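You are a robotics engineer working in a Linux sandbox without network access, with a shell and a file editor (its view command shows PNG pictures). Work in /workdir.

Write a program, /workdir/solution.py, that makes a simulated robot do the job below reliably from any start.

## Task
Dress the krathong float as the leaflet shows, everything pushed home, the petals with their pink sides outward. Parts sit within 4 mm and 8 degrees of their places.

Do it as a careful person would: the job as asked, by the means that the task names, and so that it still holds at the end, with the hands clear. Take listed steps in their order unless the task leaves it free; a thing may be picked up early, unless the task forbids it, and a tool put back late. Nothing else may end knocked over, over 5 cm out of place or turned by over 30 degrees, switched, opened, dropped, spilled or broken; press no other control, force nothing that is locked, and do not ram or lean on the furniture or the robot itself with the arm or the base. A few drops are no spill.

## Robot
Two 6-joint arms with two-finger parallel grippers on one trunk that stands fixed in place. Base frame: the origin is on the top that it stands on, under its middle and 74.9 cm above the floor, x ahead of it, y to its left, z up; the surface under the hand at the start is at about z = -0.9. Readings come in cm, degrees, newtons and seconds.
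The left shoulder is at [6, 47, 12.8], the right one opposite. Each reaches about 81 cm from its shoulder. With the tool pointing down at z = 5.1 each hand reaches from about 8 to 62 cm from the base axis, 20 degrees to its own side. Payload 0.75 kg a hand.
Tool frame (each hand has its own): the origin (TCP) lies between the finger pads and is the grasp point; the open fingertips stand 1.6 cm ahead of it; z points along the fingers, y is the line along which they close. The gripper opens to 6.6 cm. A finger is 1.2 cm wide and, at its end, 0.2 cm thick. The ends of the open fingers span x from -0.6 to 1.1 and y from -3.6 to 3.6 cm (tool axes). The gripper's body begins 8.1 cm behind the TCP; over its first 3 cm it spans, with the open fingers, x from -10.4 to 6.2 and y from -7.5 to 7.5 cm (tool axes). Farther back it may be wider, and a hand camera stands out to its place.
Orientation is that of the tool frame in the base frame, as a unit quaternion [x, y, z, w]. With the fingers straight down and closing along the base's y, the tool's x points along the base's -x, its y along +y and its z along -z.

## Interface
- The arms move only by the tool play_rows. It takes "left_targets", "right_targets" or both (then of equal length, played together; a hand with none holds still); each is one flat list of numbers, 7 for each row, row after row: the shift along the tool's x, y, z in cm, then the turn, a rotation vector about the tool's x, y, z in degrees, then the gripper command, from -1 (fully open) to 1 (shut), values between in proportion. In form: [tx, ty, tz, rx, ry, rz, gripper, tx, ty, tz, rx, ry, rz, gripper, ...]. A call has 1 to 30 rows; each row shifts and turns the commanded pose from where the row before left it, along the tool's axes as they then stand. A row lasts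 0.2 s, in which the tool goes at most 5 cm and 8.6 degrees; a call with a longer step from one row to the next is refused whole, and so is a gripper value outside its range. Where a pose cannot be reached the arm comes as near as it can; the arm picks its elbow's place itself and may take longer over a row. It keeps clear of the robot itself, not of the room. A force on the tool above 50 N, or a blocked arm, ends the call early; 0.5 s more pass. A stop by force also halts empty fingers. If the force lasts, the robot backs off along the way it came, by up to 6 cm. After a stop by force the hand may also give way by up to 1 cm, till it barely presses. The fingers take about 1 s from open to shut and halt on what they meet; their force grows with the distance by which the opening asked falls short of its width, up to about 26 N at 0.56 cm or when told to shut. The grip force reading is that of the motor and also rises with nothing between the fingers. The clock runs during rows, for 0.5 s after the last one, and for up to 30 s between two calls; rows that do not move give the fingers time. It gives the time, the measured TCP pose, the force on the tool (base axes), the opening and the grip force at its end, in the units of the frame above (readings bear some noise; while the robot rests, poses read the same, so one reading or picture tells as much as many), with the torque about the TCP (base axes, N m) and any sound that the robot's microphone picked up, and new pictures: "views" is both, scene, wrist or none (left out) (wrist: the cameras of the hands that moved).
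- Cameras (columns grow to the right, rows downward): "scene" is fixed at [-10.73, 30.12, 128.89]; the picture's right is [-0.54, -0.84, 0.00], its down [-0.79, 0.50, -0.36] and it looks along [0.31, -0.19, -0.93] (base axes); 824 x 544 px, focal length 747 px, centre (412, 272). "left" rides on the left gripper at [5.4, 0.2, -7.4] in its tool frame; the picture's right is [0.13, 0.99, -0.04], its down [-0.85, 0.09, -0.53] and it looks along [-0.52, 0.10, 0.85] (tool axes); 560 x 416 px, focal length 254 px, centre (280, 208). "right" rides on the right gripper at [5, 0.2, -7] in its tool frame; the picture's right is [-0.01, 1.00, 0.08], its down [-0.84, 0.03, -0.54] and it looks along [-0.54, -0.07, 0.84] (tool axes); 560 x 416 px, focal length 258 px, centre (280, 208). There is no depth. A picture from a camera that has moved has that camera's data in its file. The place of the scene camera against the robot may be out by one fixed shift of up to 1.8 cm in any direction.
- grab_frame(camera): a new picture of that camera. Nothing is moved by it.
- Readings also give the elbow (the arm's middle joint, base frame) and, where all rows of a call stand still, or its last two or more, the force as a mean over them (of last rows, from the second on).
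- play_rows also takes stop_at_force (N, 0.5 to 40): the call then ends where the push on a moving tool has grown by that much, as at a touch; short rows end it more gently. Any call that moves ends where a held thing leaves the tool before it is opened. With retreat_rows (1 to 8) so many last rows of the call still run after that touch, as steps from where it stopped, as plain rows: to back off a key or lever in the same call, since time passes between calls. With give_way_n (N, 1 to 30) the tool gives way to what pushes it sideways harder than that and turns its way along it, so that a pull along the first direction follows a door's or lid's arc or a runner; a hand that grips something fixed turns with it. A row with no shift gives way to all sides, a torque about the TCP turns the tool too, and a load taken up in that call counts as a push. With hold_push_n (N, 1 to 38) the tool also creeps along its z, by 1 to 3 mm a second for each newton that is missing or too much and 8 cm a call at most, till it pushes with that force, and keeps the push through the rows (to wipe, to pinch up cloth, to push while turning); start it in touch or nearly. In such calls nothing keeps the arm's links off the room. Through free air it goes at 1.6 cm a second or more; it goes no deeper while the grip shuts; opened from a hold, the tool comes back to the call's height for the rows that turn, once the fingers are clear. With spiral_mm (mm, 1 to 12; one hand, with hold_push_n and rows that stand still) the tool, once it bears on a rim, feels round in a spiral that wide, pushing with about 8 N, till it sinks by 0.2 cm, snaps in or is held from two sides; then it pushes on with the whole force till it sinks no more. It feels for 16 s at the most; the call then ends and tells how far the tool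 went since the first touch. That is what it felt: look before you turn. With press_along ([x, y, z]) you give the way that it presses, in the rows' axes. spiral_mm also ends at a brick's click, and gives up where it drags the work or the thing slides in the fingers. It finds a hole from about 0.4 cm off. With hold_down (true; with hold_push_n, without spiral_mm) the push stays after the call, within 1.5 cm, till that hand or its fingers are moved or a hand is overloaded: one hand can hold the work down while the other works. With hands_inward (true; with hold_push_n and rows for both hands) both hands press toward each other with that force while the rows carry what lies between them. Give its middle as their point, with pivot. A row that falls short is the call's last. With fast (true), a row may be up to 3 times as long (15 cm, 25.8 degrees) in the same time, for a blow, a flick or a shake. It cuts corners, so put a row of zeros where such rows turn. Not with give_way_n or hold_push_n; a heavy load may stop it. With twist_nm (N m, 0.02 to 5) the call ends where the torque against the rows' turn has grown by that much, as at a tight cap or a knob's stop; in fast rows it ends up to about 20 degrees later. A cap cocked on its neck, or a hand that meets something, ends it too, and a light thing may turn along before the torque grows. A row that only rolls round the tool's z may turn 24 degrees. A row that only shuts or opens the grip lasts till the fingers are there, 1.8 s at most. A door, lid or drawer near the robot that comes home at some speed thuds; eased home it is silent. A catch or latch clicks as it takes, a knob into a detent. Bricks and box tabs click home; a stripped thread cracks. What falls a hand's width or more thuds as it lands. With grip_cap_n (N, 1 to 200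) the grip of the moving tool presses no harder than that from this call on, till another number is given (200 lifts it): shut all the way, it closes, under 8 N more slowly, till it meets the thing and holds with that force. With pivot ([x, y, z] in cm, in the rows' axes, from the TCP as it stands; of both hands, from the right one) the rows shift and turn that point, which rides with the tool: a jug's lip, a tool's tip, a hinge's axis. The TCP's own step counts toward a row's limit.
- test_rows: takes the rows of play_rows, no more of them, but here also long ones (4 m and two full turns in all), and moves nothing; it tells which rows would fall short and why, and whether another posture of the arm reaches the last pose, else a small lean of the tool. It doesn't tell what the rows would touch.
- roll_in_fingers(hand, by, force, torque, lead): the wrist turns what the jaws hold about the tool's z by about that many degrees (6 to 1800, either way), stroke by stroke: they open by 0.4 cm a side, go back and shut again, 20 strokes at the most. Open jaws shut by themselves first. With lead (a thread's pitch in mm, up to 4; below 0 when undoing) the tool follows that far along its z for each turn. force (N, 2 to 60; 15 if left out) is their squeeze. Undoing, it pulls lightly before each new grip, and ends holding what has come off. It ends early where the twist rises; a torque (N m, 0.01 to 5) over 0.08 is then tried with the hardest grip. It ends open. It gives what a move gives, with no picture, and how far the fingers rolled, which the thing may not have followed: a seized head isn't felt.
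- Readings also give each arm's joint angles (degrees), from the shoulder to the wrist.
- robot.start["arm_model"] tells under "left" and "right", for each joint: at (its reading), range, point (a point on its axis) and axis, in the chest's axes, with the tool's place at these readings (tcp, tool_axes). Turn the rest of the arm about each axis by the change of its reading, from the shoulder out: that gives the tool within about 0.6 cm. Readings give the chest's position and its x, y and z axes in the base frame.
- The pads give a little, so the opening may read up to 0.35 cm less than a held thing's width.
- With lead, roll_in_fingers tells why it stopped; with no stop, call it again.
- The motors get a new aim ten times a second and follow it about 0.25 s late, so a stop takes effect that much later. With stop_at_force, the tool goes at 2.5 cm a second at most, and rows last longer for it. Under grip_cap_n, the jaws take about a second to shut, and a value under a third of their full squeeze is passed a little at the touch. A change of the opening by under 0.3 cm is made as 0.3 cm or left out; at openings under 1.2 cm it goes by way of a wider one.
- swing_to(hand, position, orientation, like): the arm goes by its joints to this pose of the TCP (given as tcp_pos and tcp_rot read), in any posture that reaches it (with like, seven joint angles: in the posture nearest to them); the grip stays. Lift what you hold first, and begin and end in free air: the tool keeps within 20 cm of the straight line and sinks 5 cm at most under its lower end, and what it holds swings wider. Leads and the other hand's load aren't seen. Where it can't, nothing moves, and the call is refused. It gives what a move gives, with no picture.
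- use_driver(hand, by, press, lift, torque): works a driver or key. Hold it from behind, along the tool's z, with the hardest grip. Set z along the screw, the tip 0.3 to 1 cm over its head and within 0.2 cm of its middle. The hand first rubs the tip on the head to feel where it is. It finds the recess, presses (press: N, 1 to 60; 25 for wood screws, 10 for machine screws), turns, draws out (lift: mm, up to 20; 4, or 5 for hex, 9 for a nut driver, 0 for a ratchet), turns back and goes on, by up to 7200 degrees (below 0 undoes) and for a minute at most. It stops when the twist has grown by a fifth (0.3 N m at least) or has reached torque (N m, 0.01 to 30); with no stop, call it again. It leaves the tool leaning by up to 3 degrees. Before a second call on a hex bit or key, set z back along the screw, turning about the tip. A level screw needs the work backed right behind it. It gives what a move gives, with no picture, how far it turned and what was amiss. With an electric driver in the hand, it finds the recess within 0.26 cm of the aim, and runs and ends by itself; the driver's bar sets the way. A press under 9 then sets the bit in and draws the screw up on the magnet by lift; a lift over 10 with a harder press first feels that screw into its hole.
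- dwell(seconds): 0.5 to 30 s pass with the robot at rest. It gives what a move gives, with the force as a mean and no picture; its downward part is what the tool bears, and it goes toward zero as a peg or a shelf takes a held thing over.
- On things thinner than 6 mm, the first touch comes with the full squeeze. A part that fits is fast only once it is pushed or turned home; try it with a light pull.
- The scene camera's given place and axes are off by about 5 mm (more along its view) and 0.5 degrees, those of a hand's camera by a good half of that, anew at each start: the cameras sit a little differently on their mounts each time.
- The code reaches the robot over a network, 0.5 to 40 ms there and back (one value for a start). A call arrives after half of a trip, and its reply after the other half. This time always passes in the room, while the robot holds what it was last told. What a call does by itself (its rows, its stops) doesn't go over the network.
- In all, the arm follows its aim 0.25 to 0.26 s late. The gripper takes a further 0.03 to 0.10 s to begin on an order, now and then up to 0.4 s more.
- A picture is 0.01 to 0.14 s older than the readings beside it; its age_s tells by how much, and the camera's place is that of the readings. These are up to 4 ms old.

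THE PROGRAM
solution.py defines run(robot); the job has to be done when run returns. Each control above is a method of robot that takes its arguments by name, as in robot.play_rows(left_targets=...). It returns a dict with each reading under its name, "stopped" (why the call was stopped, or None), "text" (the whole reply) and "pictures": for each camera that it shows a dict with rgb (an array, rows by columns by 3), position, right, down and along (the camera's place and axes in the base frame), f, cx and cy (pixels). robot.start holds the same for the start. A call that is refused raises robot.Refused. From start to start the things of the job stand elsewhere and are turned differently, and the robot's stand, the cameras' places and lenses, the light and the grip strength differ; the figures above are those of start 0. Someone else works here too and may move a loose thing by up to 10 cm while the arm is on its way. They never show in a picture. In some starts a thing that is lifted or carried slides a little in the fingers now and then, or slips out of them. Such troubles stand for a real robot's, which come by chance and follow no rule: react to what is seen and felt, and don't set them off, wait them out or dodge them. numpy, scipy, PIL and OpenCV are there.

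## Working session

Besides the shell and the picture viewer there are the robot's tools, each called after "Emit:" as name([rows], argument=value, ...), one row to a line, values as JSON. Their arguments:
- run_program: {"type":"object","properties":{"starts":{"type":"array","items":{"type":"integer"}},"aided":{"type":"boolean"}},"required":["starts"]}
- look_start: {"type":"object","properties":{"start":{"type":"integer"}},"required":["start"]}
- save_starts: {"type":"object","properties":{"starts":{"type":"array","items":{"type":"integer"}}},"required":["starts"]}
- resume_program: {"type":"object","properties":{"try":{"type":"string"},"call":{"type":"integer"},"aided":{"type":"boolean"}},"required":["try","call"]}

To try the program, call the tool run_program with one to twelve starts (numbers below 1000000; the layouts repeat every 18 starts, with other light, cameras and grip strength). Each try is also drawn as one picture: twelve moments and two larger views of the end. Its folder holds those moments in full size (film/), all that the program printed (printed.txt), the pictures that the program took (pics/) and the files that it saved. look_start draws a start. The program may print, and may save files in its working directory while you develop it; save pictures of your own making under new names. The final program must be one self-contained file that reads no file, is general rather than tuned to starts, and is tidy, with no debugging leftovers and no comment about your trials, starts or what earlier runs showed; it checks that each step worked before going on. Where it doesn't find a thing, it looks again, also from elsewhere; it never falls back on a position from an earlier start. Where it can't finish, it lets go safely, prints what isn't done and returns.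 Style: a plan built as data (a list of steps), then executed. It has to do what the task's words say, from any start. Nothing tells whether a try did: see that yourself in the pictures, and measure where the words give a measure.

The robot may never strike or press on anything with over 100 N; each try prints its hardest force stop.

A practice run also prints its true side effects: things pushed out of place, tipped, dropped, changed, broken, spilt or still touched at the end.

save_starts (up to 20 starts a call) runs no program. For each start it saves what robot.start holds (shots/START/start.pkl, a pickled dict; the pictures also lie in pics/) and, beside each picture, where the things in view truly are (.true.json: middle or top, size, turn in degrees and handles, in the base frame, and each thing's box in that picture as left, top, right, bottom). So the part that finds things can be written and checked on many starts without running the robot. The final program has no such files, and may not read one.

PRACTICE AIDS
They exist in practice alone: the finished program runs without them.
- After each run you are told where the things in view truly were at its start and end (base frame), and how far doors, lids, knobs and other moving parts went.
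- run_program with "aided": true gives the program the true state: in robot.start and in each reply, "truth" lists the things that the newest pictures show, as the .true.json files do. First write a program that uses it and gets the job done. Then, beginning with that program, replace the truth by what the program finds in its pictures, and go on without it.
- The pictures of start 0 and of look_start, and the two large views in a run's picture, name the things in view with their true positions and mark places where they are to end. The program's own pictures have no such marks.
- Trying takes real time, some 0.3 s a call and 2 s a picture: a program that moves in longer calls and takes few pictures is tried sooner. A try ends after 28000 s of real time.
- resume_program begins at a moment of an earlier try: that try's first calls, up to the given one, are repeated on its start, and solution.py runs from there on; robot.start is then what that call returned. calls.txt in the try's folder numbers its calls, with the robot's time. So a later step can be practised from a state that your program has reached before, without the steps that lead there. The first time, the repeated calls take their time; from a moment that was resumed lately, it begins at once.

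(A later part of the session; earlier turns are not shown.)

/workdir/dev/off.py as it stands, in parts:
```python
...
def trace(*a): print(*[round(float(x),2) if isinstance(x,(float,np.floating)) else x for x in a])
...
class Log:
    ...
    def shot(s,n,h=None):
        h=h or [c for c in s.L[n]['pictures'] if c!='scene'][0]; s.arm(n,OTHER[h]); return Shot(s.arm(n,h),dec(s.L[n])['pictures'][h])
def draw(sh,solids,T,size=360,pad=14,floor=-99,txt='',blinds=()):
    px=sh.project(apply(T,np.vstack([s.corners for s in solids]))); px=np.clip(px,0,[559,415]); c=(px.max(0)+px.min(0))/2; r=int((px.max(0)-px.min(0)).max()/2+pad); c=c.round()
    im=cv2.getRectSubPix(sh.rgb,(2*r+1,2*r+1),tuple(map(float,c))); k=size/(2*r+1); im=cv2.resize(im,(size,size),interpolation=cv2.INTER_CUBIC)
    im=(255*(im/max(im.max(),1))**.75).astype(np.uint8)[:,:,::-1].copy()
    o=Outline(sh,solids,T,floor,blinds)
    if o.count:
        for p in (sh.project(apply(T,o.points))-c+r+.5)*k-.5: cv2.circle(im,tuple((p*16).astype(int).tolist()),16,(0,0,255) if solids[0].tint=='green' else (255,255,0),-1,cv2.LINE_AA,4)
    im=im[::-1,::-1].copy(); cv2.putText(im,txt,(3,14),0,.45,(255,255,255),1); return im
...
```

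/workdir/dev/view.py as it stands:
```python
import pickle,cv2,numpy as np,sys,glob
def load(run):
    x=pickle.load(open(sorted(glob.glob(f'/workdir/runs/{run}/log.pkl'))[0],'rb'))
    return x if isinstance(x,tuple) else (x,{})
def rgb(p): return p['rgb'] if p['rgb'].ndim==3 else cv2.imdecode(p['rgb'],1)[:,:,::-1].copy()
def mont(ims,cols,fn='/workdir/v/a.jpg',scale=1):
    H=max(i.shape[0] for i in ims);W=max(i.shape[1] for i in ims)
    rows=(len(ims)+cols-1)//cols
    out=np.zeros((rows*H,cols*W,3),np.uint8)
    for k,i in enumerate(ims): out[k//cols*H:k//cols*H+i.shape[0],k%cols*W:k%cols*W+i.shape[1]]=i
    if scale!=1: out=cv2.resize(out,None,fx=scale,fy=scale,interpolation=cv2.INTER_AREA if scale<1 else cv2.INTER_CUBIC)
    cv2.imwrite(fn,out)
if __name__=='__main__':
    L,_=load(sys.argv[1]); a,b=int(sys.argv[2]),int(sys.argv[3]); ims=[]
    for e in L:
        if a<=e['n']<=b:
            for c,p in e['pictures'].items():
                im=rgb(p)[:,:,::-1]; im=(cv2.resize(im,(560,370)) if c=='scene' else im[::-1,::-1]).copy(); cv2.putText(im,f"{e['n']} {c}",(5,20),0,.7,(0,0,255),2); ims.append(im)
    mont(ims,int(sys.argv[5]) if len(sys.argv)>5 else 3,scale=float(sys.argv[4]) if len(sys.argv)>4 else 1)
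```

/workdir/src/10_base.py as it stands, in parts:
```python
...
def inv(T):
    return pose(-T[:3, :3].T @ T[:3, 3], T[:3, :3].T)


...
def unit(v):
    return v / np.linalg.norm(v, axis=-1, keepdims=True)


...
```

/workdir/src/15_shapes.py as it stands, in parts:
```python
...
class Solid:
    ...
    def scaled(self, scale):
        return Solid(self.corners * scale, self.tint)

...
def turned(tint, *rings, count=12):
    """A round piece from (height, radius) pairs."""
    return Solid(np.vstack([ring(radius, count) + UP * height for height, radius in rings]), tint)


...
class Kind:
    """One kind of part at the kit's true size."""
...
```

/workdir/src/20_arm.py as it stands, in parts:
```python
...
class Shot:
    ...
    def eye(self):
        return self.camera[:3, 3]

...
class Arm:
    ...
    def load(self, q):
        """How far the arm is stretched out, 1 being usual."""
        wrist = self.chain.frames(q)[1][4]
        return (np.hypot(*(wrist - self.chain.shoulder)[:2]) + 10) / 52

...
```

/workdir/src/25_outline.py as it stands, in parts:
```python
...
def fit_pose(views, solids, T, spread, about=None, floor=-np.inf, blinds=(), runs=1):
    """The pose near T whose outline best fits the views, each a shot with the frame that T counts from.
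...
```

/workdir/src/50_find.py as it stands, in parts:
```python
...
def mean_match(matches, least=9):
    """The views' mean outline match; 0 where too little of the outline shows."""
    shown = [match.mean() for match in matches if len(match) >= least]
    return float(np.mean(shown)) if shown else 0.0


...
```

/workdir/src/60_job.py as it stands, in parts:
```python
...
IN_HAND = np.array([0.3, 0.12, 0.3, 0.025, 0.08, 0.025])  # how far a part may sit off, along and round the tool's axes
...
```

```bash
cd /workdir && python dev/d5.py 016_start194 incense | cut -c1-170;  awk '$1>=1036 && $1<=1056' runs/016_start194/trace.txt | cut -c1-150; python dev/d5.py 016_start189 candle | cut -c1-170; awk '$1>=925 && $1<=950' runs/016_start189/trace.txt | cut -c1-150; awk '$1>=895 && $1<=918' runs/015_start11/trace.txt | cut -c1-150
```

```text
906 r MISS 14 x -0.13 y -0.03 d 2.66 hov [0.02 0.01 0.04] 1 True [-0.7 -1.3 -0. ] peek G[ 4.66 -0.12 10.5 ] [0.56 0.69]
944 r SUNK 14 x -0.00 y -0.03 d 1.96 hov [0.02 0.01 0.01] 1 True [-0.9 -1.1 -0. ]  G[ 3.22 -0.02  8.09] [0.46 0.62]
987 r SUNK 15 x 0.01 y 0.01 d 2.25 hov [-0.04  0.05 -0.08] 1 True [-1.1 -1.6 -0. ]  G[ 2.92 -0.04 11.14] [0.53 0.71]
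1037 r SUNK 16 x -0.00 y 0.02 d 2.09 hov [-0.   -0.01 -0.06] 1 True [-1.6 -1.5 -0. ]  G[ 2.98  0.01 11.14] [0.51 0.71]
1037 1571 hover [-0.   -0.01 -0.06] [0.68 0.71] 0.36
1037 1571 register [16] [-1.56 -1.51 -0.04  0.   -0.   -0.02] 0.01
1038 1572 creep -0.58 [ 0.11 -0.03  1.37] [4.2 6.1 2.7] 0.36
1039 1573 creep -0.51 [ 0.01 -0.05  0.69] [3.9 6.3 3. ] 0.36
1040 1573 creep -0.34 [ 0.01 -0.02  0.56] [3.5 5.3 2.9] 0.36
1041 1574 creep -0.21 [0.04 0.02 0.41] [3.2 4.7 3.7] 0.36
1042 1575 creep -0.35 [-0.03  0.01 -0.01] [3.7 5.6 6.9] 0.36
1043 1576 creep -0.35 [ 0.03  0.17 -0.24] [5.4 9.4 8.6] 0.36
1044 1576 creep -0.35 [-0.01  0.07 -0.59] [5.5 9.7 7.7] 0.36
1045 1577 creep -0.35 [-0.03  0.04 -0.89] [5.5 8.4 8.3] 0.36
1046 1578 creep -0.5 [ 0.03  0.09 -1.17] [4.2 7.9 8.3] 0.36
1047 1579 creep -0.5 [ 0.    0.06 -1.64] [4.8 8.5 8.2] 0.36
1048 1579 creep -0.5 [-0.01  0.03 -1.86] [3.  7.  8.9] 0.36
1049 1580 creep -0.5 [ 0.09  0.14 -2.09] [2.9 5.6 8.1] 0.36
1050 1581 creep 0.62 [-0.17 -0.23 -0.08] [-0.9 -1.3  3.6] 0.36
1050 1581 SUNK incense 16 0 2.09
1050 1581 STEP release
1053 1585 part incense 16 [ 0.02 -0.02 -0.18] [0.55 2.6  0.  ] [0.69]
1053 1585 STEP inspect_float
889 r MISS 0 x 0.21 y 0.03 d -0.53 hov [-0.06 -0.02 -0.06] 2 True [-0.3 -0.7  0.1] peek G[3.26 0.05 6.69] [0.49 0.42]
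962 r SUNK 0 x -0.14 y -0.03 d 1.71 hov [ 0.04 -0.04  0.04] 2 False [-0.  -0.4  0.2]  G[1.88 0.22 7.41] [0.41 0.47]
925 1419 creep -0.27 [0.07 0.02 0.62] [ 0.4  3.5 14.8] 0.84
926 1419 creep -0.27 [0.13 0.03 0.62] [-3.6 -3.1 14.1] 0.84
927 1420 creep -0.27 [0.13 0.03 0.61] [-0.7 -0.2 16.1] 0.84
930 1423 creep -0.58 [-0.   -0.01  1.64] [4.8 5.3 2.5] 0.84
931 1424 creep -0.65 [-0.03  0.05  1.23] [3.7 5.3 3.5] 0.84
932 1425 creep -0.44 [-0.09 -0.03  0.78] [3.4 4.6 3.2] 0.84
933 1425 creep -0.43 [-0.01  0.08  0.74] [3.4 3.5 3.3] 0.84
934 1426 creep -0.39 [0.1  0.22 0.6 ] [ 5.5  7.3 11.6] 0.84
935 1427 creep -0.25 [0.14 0.23 0.59] [ 6.3  9.2 12.5] 0.82
936 1428 creep -0.24 [0.09 0.23 0.59] [ 4.   6.9 11.2] 0.82
937 1428 creep -0.24 [0.04 0.15 0.57] [ 2.4  6.2 13.4] 0.82
938 1429 creep -0.22 [-0.05 -0.01  0.53] [ 4.5  8.5 15.2] 0.82
939 1430 creep -0.18 [-0.05 -0.02  0.53] [ 0.9  3.2 14.2] 0.82
940 1431 creep -0.18 [-0.05 -0.02  0.53] [-0.5  0.8 12.9] 0.82
941 1431 creep -0.18 [-0.15 -0.15  0.51] [-6.6 -8.  10.6] 0.82
942 1432 creep -0.35 [-0.12 -0.11  0.51] [-7.5 -9.1 15.5] 0.82
943 1433 creep -0.35 [0.02 0.   0.53] [ -9.8 -10.2  17.2] 0.8
944 1434 creep 0.62 [0.13 0.14 0.03] [ -7.  -10.2  12.4] 0.8
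944 1434 MISS candle 0 1 -0.53
945 1434 creep 0.65 [-0.04 -0.05 -0.01] [-6.3 -8.6  8.5] 0.8
946 1435 creep 0.65 [-0.16 -0.17 -0.03] [-6.2 -8.4  3.4] 0.8
947 1436 creep 0.65 [-0.34 -0.41 -0.04] [-8.4 -9.2 -1.1] 0.8
948 1437 creep 0.65 [-0.17 -0.38  0.1 ] [-7.  -9.5 -2.2] 0.8
949 1437 creep 0.65 [ 0.   -0.28  0.27] [-2.4 -2.1 -1.7] 0.8
950 1439 creep 0.65 [ 0.05 -0.21  0.38] [-1.5 -3.  -3.3] 0.8
895 1457 creep -0.49 [-0.1  -0.01  1.41] [1.5 1.7 4.2] 1.04
896 1457 creep -0.53 [-0.07  0.02  0.87] [1.  1.4 4.8] 1.04
897 1458 creep -0.52 [-0.09 -0.07  0.25] [0.7 0.7 4.1] 1.04
900 1462 creep -0.52 [-0.   -0.03  1.76] [1.9 3.3 4.2] 1.04
901 1462 creep -0.47 [ 0.06 -0.01  1.48] [1.2 1.4 4.8] 1.04
902 1463 creep -0.57 [-0.03 -0.04  0.79] [2.9 2.4 4.9] 1.04
903 1464 creep -0.44 [ 0.01 -0.01  0.42] [1.4 2.2 3.9] 1.04
904 1464 creep -0.35 [ 0.   -0.01  0.23] [1.  1.8 7.4] 1.04
905 1465 creep -0.35 [ 0.06  0.06 -0.2 ] [1.9 1.8 4.2] 1.04
906 1466 creep -0.35 [ 0.01  0.01 -0.55] [1.2 2.2 4.3] 1.04
907 1467 creep -0.35 [ 0.03  0.01 -0.87] [2.1 2.1 4.2] 1.04
908 1467 creep -0.5 [-0.03 -0.01 -1.43] [0.9 1.7 3.8] 1.04
909 1468 creep -0.5 [ 0.12  0.22 -1.52] [ 3.1  2.6 11. ] 1.04
910 1469 creep -0.5 [ 0.17  0.29 -1.52] [ 3.6  3.1 17.6] 1.04
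911 1469 creep -0.5 [ 0.21  0.32 -1.52] [ 3.1  2.8 14.3] 1.04
912 1470 creep -0.5 [ 0.2   0.32 -1.54] [ 4.4  5.2 18.7] 1.04
913 1471 creep -0.5 [ 0.21  0.3  -1.54] [ 5.7  8.5 23.2] 1.04
914 1472 creep 2.14 [-0.72 -0.91 -0.04] [-0.7 -0.1  5.3] 1.07
914 1472 SUNK candle 0 0 1.54
914 1472 STEP release
917 1476 register [16 15 14] [14 15 16] [-1.96 -7.35 -0.1   0.01  0.01  0.28] 0.12
917 1476 part candle 0 [-0.06  0.06  0.47] [-1.23  1.39  0.  ] [0.55]
917 1476 STEP pick
```

```bash
cd /workdir && cat > dev/k2.py <<'EOF'
"""python dev/k2.py RUN tag tint : one per try"""
exec(open('/workdir/dev/off.py').read())
N=dict(orange='marigold',green='petal',yellow='candle',purple='incense'); ims=[]
for d in sorted(glob.glob('/workdir/runs/%s*'%sys.argv[1])):
    name=d.split('/')[-1]; lg=Log(name)
    for t,shots,tint,T,floor in lg.ex['kept']:
        if t==sys.argv[2] and tint==sys.argv[3]:
            n,h=shots[int(sys.argv[4])]; st=lg.L[n]['state']
            ims.append(draw(lg.shot(n,h),Kind(N[tint],st['s']).solids,T,size=300,floor=floor,txt=f'{name[-3:]} {n}'))
mont(ims[:24],6)
EOF
python dev/k2.py 016 gauge yellow 1; for d in runs/016_*; do echo $(basename $d) $(grep -E "gauge candle|SUNK candle|part candle" $d/trace.txt | cut -d' ' -f3- | tr -s ' ' | tr '\n' '|'); done | cut -c1-330
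```

```text
016_start180 part candle None [0.27 0.56 0.02] [-0.32 -0.3 0. ] [0.51]|gauge candle [ 4.92 -0.02 6.7 ] [ 0.72 -0.06 -0.56] [0.64 0.64 0.68] [0.45 0.47] 0.8 1|SUNK candle 0 0 1.95|part candle 0 [0.01 0.01 0.4 ] [-1.39 0.25 0. ] [0.56]|
016_start181 part candle None [0.71 0.37 0.03] [-0.51 0.12 -0. ] [0.48]|gauge candle [4.41 0.09 6.41] [ 0.61 0.1 -0.42] [-1.57 -1.25 -1.2 ] [0.43 0.56] 0.76 1|SUNK candle 0 0 1.8|part candle 0 [ 0. -0. 0.55] [-1.43 0.41 -0. ] [0.52]|
016_start183 part candle None [ 0.27 -0.03 0.01] [0.33 0.17 0. ] [0.34]|gauge candle [3.25 0.13 7.33] [ 0.55 0.15 -0.38] [-1.35 -0.18 0.26] [0.46 0.4 ] 1.05 1|SUNK candle 0 0 1.81|part candle 0 [0.01 0.01 0.72] [-0.63 0.46 -0. ] [0.5]|
016_start184 part candle None [ 0.35 -0.08 0. ] [0.35 0.19 0. ] [0.35]|gauge candle [3.3 0.07 7.11] [ 0.68 0.07 -0.37] [-0.8 0.53 0.62] [0.48 0.5 ] 1.0 1|SUNK candle 0 0 1.9|part candle 0 [0.02 0.05 0.82] [ 0.1 -0.42 0. ] [0.54]|
016_start187 part candle None [-0.1 0.21 0.01] [-0.03 0.15 -0. ] [0.48]|gauge candle [2.73 0.06 7.7 ] [-0.14 0.08 -0.18] [-1.47 -2.7 -1.57] [0.4 0.54] 1.06 1|SUNK candle 0 0 1.97|part candle 0 [-0.02 0.04 0.29] [-0.36 0.22 -0. ] [0.46]|
016_start188 part candle None [0.25 0.18 0.01] [ 0.1 0.11 -0. ] [0.41]|gauge candle [ 3.74 -0.04 7.1 ] [ 0.83 -0.06 -0.44] [ 0.19 0.66 -0.1 ] [0.49 0.57] 0.74 1|SUNK candle 0 0 1.75|part candle 0 [0.01 0.03 0.65] [-1.62 1.07 -0. ] [0.49]|
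016_start189 part candle None [0.45 0.27 0.01] [0.65 0.12 0. ] [0.46]|gauge candle [3.39 0.07 7.15] [ 0.66 0.06 -0.41] [-0.3 -0.39 1.24] [0.38 0.48] 0.9 1|gauge candle [3.26 0.05 6.69] [-0.13 -0.03 -0.46] [1.1 1.32 1.51] [0.49 0.42] 0.9 1|gauge candle [1.88 0.22 7.41] [-1.36 0.18 0.75] [ -1.37 -14.3 1.53] [0.41 0.47] 0.78 1|SUNK
016_start193 part candle None [ 0.58 -0.26 0.04] [-0.13 0.34 -0. ] [0.42]|gauge candle [4.64 0.08 6.53] [ 0.61 0.11 -0.51] [-0.59 0.78 0.79] [0.36 0.5 ] 0.92 1|gauge candle [4.68 0.13 6.49] [ 0.04 0.05 -0.05] [-0.07 -0.16 0.92] [0.35 0.51] 0.9 1|SUNK candle 0 1 1.82|part candle 0 [-0. 0.02 0.35] [-0.47 0.01 0. ] [0.42]|
016_start194 part candle None [0.57 0.46 0.03] [ 0.3 0.48 -0. ] [0.5]|gauge candle [ 3.02 -0.02 7.14] [ 0.27 -0.04 -0.57] [0.97 2.65 1.99] [0.53 0.4 ] 1.05 1|gauge candle [ 2.97 -0.02 7.15] [-0.05 -0. 0.01] [ 0.12 -0.61 0.19] [0.52 0.43] 1.05 1|gauge candle [ 2.97 -0.02 7.11] [-0. -0. -0.04] [ 0.19 -0.41 0.41] [0.51 0.44] 1.05 1
016_start195 part candle None [0.08 0.17 0.03] [-0.02 0.14 -0. ] [0.46]|gauge candle [2.82 0.02 6.84] [ 0.24 -0.01 -0.5 ] [ 0.07 2.13 -0.42] [0.44 0.5 ] 0.99 1|SUNK candle 0 0 1.75|part candle 0 [ 0.12 -0.07 0.3 ] [-1.54 -0.61 0. ] [0.43]|
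016_start196 part candle None [ 0.57 -0.12 0.02] [ 0.19 0.34 -0. ] [0.49]|gauge candle [4.73 0.01 6.77] [ 0.61 0.03 -0.61] [ 0.49 -1.62 1.54] [0.45 0.54] 0.82 1|SUNK candle 0 0 1.91|part candle 0 [0.04 0.05 0.78] [0.17 0.02 0. ] [0.56]|
016_start197 part candle None [ 1.05 -0.46 0.02] [-0.36 0.15 0. ] [0.38]|gauge candle [4.76 0.13 6.38] [ 0.91 0.13 -0.59] [-0.41 0.37 1.97] [0.47 0.56] 0.81 1|SUNK candle 0 0 1.87|part candle 0 [ 0.05 -0. 0.4 ] [-0.61 -0.08 0. ] [0.51]|
```

View /workdir/v/a.jpg

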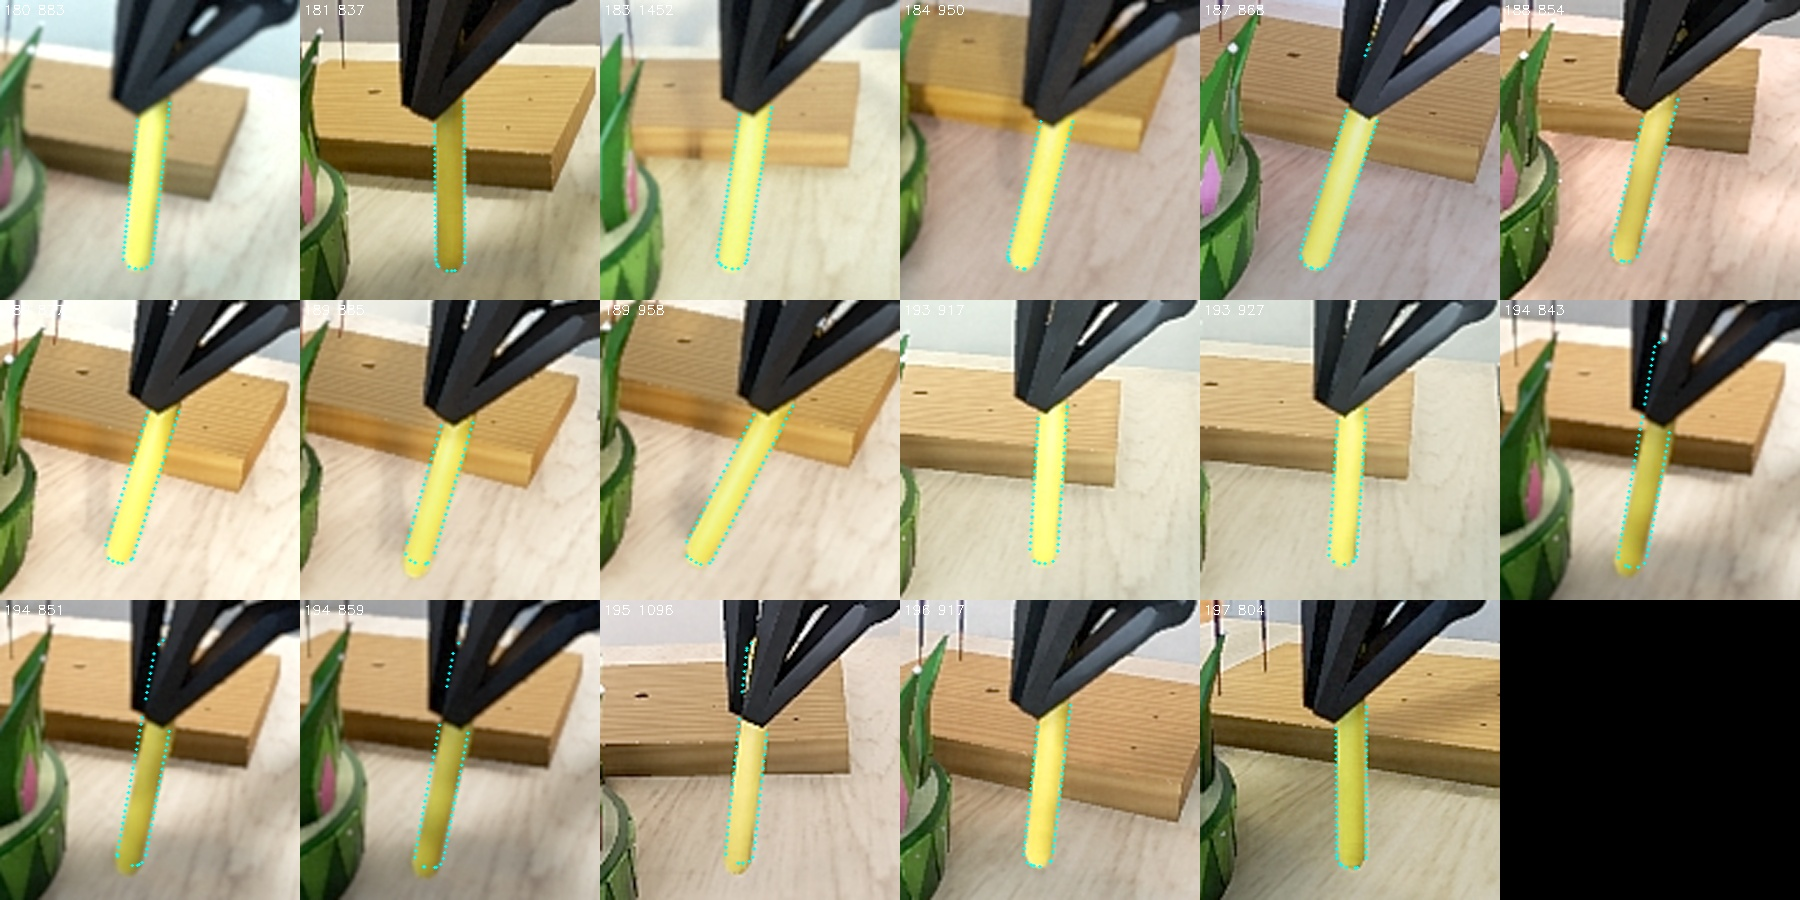

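```bash
cd /workdir && cat > /tmp/x.py <<'EOF'
exec(open('/workdir/dev/off.py').read())
ims=[]
for name in ['016_start180','016_start184','016_start196','016_start197']:
    lg=Log(name)
    for t,shots,tint,T,floor in lg.ex['kept']:
        if tint!='yellow' or t=='hover': continue
        n,h=shots[0]; st=lg.L[n]['state']; sh=lg.shot(n,h)
        if t=='part': T=[P for k,P,_ in st['parts'] if k=='candle'][0]
        ims.append(draw(sh,Kind('candle',st['s']).solids,T,size=330,floor=floor,txt=f'{name[-3:]} {n} {t}'))
mont(ims[:24],6)
EOF
python /tmp/x.py; python - <<'EOF'
import json,glob
for f in sorted(glob.glob('/workdir/shots/*/pics/*scene.true.json'))[:6]:
    d=json.load(open(f)); d=d if isinstance(d,list) else d.get('things',d)
    print([ (t['name'],t.get('size'),t.get('middle',t.get('top'))) for t in d if 'candle' in t['name'] or 'float' in t['name']])
EOF
```

```text
[('banana trunk float', [19.9, 19.9, 4.0], None), ('yellow candle', [1.2, 1.2, 10.7], None)]
[('banana trunk float', [18.4, 18.4, 3.7], None), ('yellow candle', [1.1, 1.1, 9.9], None)]
[('banana trunk float', [19.2, 19.2, 3.9], None), ('yellow candle', [1.2, 1.2, 10.3], None)]
[('banana trunk float', [19.4, 19.4, 3.9], None), ('yellow candle', [1.2, 1.2, 10.4], None)]
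[('banana trunk float', [19.3, 19.3, 3.9], None), ('yellow candle', [1.2, 1.2, 10.3], None)]
[('banana trunk float', [18.7, 18.7, 3.7], None), ('yellow candle', [1.1, 1.1, 10.0], None)]
```

View /workdir/v/a.jpg

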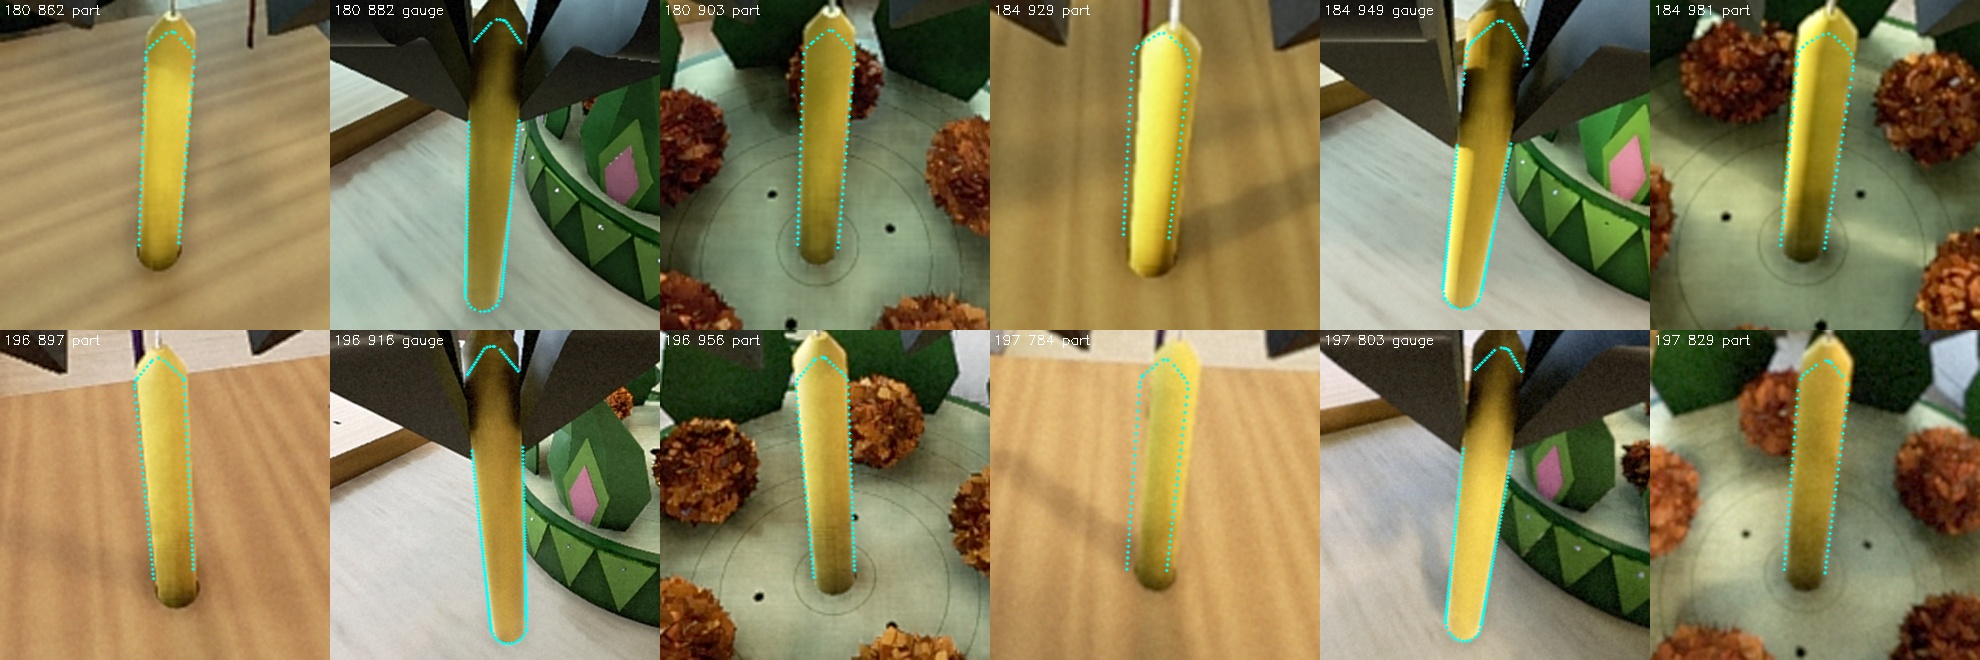

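```bash
cd /workdir && python - <<'EOF'
import json,glob,numpy as np,collections
S=collections.defaultdict(list)
for f in sorted(glob.glob('/workdir/shots/*/pics/*scene.true.json')):
    d=json.load(open(f)); d=d if isinstance(d,list) else d.get('things',d)
    s=[t['size'][0] for t in d if 'float' in t['name']]
    if not s: continue
    for t in d:
        if t.get('size'): S[''.join(c for c in t['name'] if not c.isdigit())].append(np.array(t['size'])/s[0]*20)
for k,v in S.items(): print(k,len(v),np.mean(v,0).round(2),np.std(v,0).round(2))
EOF
cat > dev/s1.py <<'EOF'
exec(open('/workdir/dev/off.py').read())
D=[]
for d in sorted(glob.glob('/workdir/runs/016*')):
    name=d.split('/')[-1]; lg=Log(name); seen=set()
    for t,shots,tint,T,floor in lg.ex['kept']:
        if tint!='yellow' or t=='hover': continue
        n,h=shots[0]; st=lg.L[n]['state']; key=(t,st['step'])
        if key in seen or key==('gauge','insert'): continue
        seen.add(key); S=[lg.shot(n,h) for n,h in shots]
        if t=='part': D.append((st['step'],st['s'],[(S[0],np.eye(4))],[P for k,P,_ in st['parts'] if k=='candle'][0],floor))
        else: D.append(('gauge',st['s'],[(s,S[0].tool) for s in S],inv(S[0].tool)@T,-99))
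def ev(rings):
    out={'pick':[],'gauge':[],'release':[]}
    for step,s,views,T,floor in D:
        sol=[turned('yellow',*rings).scaled(s)]
        sp={'pick':[.45,.45,.05,.01,.01,1e-4],'release':[.15,.15,.3,.03,.03,1e-4],'gauge':IN_HAND}[step]
        F,m=fit_pose(views,sol,T,np.array(sp),about=np.eye(4) if step=='gauge' else None,floor=floor)
        away=unit((T[:3,3]-views[0][0].eye)*[1,1,0])
        out[step].append([mean_match(m[:1]),mean_match(m[-1:]),(F-T)[:3,3]@away if step!='gauge' else 0,(inv(T)@F)[2,3]])
    print(rings,*[(k,np.mean(v,0).round(3),np.std(v,0)[2:]) for k,v in out.items()],flush=True)
np.set_printoptions(precision=3)
ev([(0,.52),(.18,.63),(9.3,.63),(9.95,.15)])
ev([(0,.5),(.18,.6),(10.0,.6),(10.7,.18)])
ev([(0,.5),(.18,.62),(10.0,.62),(10.7,.18)])
ev([(0,.5),(.18,.58),(10.0,.58),(10.7,.18)])
ev([(0,.4),(.3,.6),(10.0,.6),(10.7,.18)])
ev([(0,.3),(.4,.6),(10.0,.6),(10.7,.18)])
ev([(0,.4),(.3,.6),(9.8,.6),(10.7,.18)])
ev([(0,.4),(.3,.6),(10.1,.6),(10.7,.25)])
EOF
python dev/s1.py
```

```text
banana trunk float 18 [20. 20.  4.] [0.   0.   0.03]
marigold 88 [3.51 3.51 5.32] [0.03 0.03 0.03]
folded leaf petal 142 [ 5.61  1.91 10.01] [0.03 0.03 0.04]
yellow candle 16 [ 1.2   1.2  10.72] [0.03 0.03 0.03]
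incense stick 24 [ 0.49  0.49 17.13] [0.04 0.04 0.04]
[(0, 0.52), (0.18, 0.63), (9.3, 0.63), (9.95, 0.15)] ('pick', array([0.44 , 0.44 , 0.436, 0.023]), array([0.29 , 0.008])) ('gauge', array([0.445, 0.503, 0.   , 0.009]), array([0.  , 0.02])) ('release', array([0.506, 0.506, 0.138, 0.413]), array([0.097, 0.185]))
[(0, 0.5), (0.18, 0.6), (10.0, 0.6), (10.7, 0.18)] ('pick', array([ 0.445,  0.445, -0.326,  0.009]), array([0.135, 0.01 ])) ('gauge', array([ 0.502,  0.515,  0.   , -0.141]), array([0.   , 0.116])) ('release', array([0.498, 0.498, 0.011, 0.127]), array([0.053, 0.189]))
[(0, 0.5), (0.18, 0.62), (10.0, 0.62), (10.7, 0.18)] ('pick', array([ 0.453,  0.453, -0.278,  0.   ]), array([0.158, 0.008])) ('gauge', array([ 0.491,  0.515,  0.   , -0.134]), array([0.   , 0.125])) ('release', array([0.498, 0.498, 0.066, 0.087]), array([0.058, 0.124]))
[(0, 0.5), (0.18, 0.58), (10.0, 0.58), (10.7, 0.18)] ('pick', array([ 0.439,  0.439, -0.378,  0.013]), array([0.188, 0.013])) ('gauge', array([ 0.499,  0.509,  0.   , -0.142]), array([0.   , 0.117])) ('release', array([ 0.494,  0.494, -0.043,  0.2  ]), array([0.078, 0.215]))
[(0, 0.4), (0.3, 0.6), (10.0, 0.6), (10.7, 0.18)] ('pick', array([ 0.446,  0.446, -0.349,  0.009]), array([0.163, 0.01 ])) ('gauge', array([ 0.507,  0.52 ,  0.   , -0.187]), array([0.   , 0.102])) ('release', array([0.495, 0.495, 0.02 , 0.144]), array([0.075, 0.165]))
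[(0, 0.3), (0.4, 0.6), (10.0, 0.6), (10.7, 0.18)] ('pick', array([ 0.446,  0.446, -0.347,  0.008]), array([0.198, 0.009])) ('gauge', array([ 0.508,  0.52 ,  0.   , -0.233]), array([0.   , 0.112])) ('release', array([0.501, 0.501, 0.008, 0.15 ]), array([0.042, 0.191]))
[(0, 0.4), (0.3, 0.6), (9.8, 0.6), (10.7, 0.18)] ('pick', array([ 0.439,  0.439, -0.365,  0.011]), array([0.182, 0.01 ])) ('gauge', array([ 0.492,  0.521,  0.   , -0.166]), array([0.   , 0.109])) ('release', array([0.49 , 0.49 , 0.023, 0.151]), array([0.064, 0.154]))
[(0, 0.4), (0.3, 0.6), (10.1, 0.6), (10.7, 0.25)] ('pick', array([ 0.451,  0.451, -0.431,  0.005]), array([0.168, 0.011])) ('gauge', array([ 0.503,  0.518,  0.   , -0.228]), array([0.   , 0.114])) ('release', array([ 0.501,  0.501, -0.012,  0.101]), array([0.06 , 0.153]))
```

```bash
cd /workdir && cat > dev/s2.py <<'EOF'
import sys,glob,re,numpy as np,collections
np.set_printoptions(suppress=True, precision=2, linewidth=200)
num=lambda s:np.array(s.split(),float)
S=collections.defaultdict(list)
for d in sorted(glob.glob('/workdir/runs/%s_start*'%sys.argv[1])):
    first=False
    for l in open(d+'/trace.txt'):
        w=l.split(); B=re.findall(r'\[([^\]]*)\]',l)
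        if len(w)<4: continue
        if w[2]=='STEP': step=w[3]
        if w[2]=='grip': first=True; gw=float(w[3])
        if w[2]=='gauge' and first: first=False; S['gauge',w[3]].append(np.r_[num(B[1]),num(B[2]),num(B[3]),gw])
        if w[2]=='part': S[step,w[3]].append(np.r_[num(B[0]),num(B[1]),num(B[2])[:1]])
        if w[2] in('hover','entered'): S[w[2],kind].append(np.r_[num(B[0]),num(B[1])])
        if w[2]=='gauge': kind=w[3]
        if w[2]=='SUNK': S['sunk',kind].append([float(w[6])])
for k in sorted(S): v=np.array(S[k]); print(k,len(v),'mean',v.mean(0),'sd',v.std(0),'min',v.min(0)[-3:],'max',v.max(0)[-3:])
EOF
python dev/s2.py 016
```

```text
('gauge', 'candle') 12 mean [ 0.55  0.05 -0.46 -0.34  0.14  0.48  0.45  0.5   0.92] sd [0.28 0.07 0.12 0.81 1.44 1.1  0.05 0.06 0.11] min [0.36 0.4  0.74] max [0.53 0.57 1.06]
('gauge', 'incense') 36 mean [-0.   -0.01 -0.17  0.11  0.57  0.22  0.57  0.68  0.34] sd [0.18 0.05 0.12 0.42 1.14 0.73 0.04 0.05 0.02] min [0.49 0.59 0.31] max [0.67 0.76 0.37]
('gauge', 'marigold') 60 mean [-0.01 -0.   -0.17 -1.    1.65  0.47  0.49  0.52  2.75] sd [0.15 0.08 0.1  1.44 1.97 1.43 0.04 0.06 0.1 ] min [0.4  0.39 2.52] max [0.58 0.66 2.92]
('gauge', 'petal') 125 mean [ 0.01  0.08 -0.04 -0.6   0.1   0.32  0.5   0.68  0.79] sd [0.17 0.63 0.2  5.49 1.38 3.11 0.05 0.04 0.05] min [0.36 0.55 0.71] max [0.64 0.77 0.94]
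('hover', 'candle') 18 mean [-0.03  0.01 -0.02  0.48  0.49] sd [0.08 0.07 0.19 0.07 0.05] min [-0.45  0.34  0.4 ] max [0.43 0.61 0.57]
('hover', 'incense') 72 mean [ 0.01 -0.01  0.    0.54  0.69] sd [0.03 0.03 0.05 0.05 0.04] min [-0.21  0.43  0.59] max [0.16 0.68 0.76]
('hover', 'marigold') 61 mean [0.   0.01 0.01 0.51 0.52] sd [0.02 0.01 0.03 0.04 0.06] min [-0.09  0.42  0.38] max [0.1  0.62 0.66]
('hover', 'petal') 169 mean [ 0.01  0.01 -0.    0.47  0.68] sd [0.04 0.07 0.02 0.07 0.04] min [-0.07  0.31  0.55] max [0.06 0.63 0.76]
('pick', 'candle') 12 mean [0.42 0.11 0.02 0.05 0.17 0.   0.44] sd [0.29 0.29 0.01 0.33 0.18 0.   0.06] min [-0.3   0.    0.34] max [0.48 0.   0.51]
('pick', 'incense') 37 mean [-0.24 -0.04 -0.02  0.11 -0.62 -0.    0.73] sd [0.36 0.18 0.02 1.4  0.93 0.   0.04] min [-2.14 -0.01  0.64] max [ 1.01 -0.    0.79]
('pick', 'marigold') 60 mean [-0.12 -0.09  0.02  0.04  0.    0.    0.47] sd [0.18 0.13 0.02 0.17 0.14 0.   0.06] min [-0.41 -0.    0.32] max [ 0.34 -0.    0.6 ]
('pick', 'petal') 125 mean [0.05 0.   0.01 0.05 0.36 0.76 0.53] sd [0.16 0.2  0.03 0.4  0.48 2.07 0.06] min [-1.14 -3.11  0.39] max [2.24 8.49 0.68]
('release', 'candle') 12 mean [ 0.02  0.01  0.51 -0.93  0.28  0.    0.5 ] sd [0.04 0.03 0.18 0.7  0.53 0.   0.04] min [-0.61  0.    0.42] max [1.07 0.   0.56]
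('release', 'incense') 36 mean [ 0.   -0.01  0.06 -0.14  0.08  0.    0.64] sd [0.03 0.03 0.17 1.49 1.46 0.   0.08] min [-2.45 -0.    0.21] max [ 3.49 -0.    0.73]
('release', 'marigold') 60 mean [-0.   -0.    0.06  0.11  0.05  0.    0.62] sd [0.01 0.01 0.07 0.61 0.74 0.   0.03] min [-1.42  0.    0.5 ] max [1.88 0.   0.67]
('release', 'petal') 125 mean [ 0.02 -0.    0.21  0.17  0.48  0.02  0.52] sd [0.04 0.02 0.16 2.07 0.58 1.36 0.06] min [-1.47 -4.26  0.35] max [2.39 5.27 0.66]
('sunk', 'candle') 12 mean [1.83] sd [0.08] min [1.71] max [1.97]
('sunk', 'incense') 36 mean [1.9] sd [0.14] min [1.62] max [2.25]
('sunk', 'marigold') 60 mean [1.94] sd [0.1] min [1.79] max [2.36]
('sunk', 'petal') 125 mean [1.84] sd [0.07] min [1.62] max [1.98]
```

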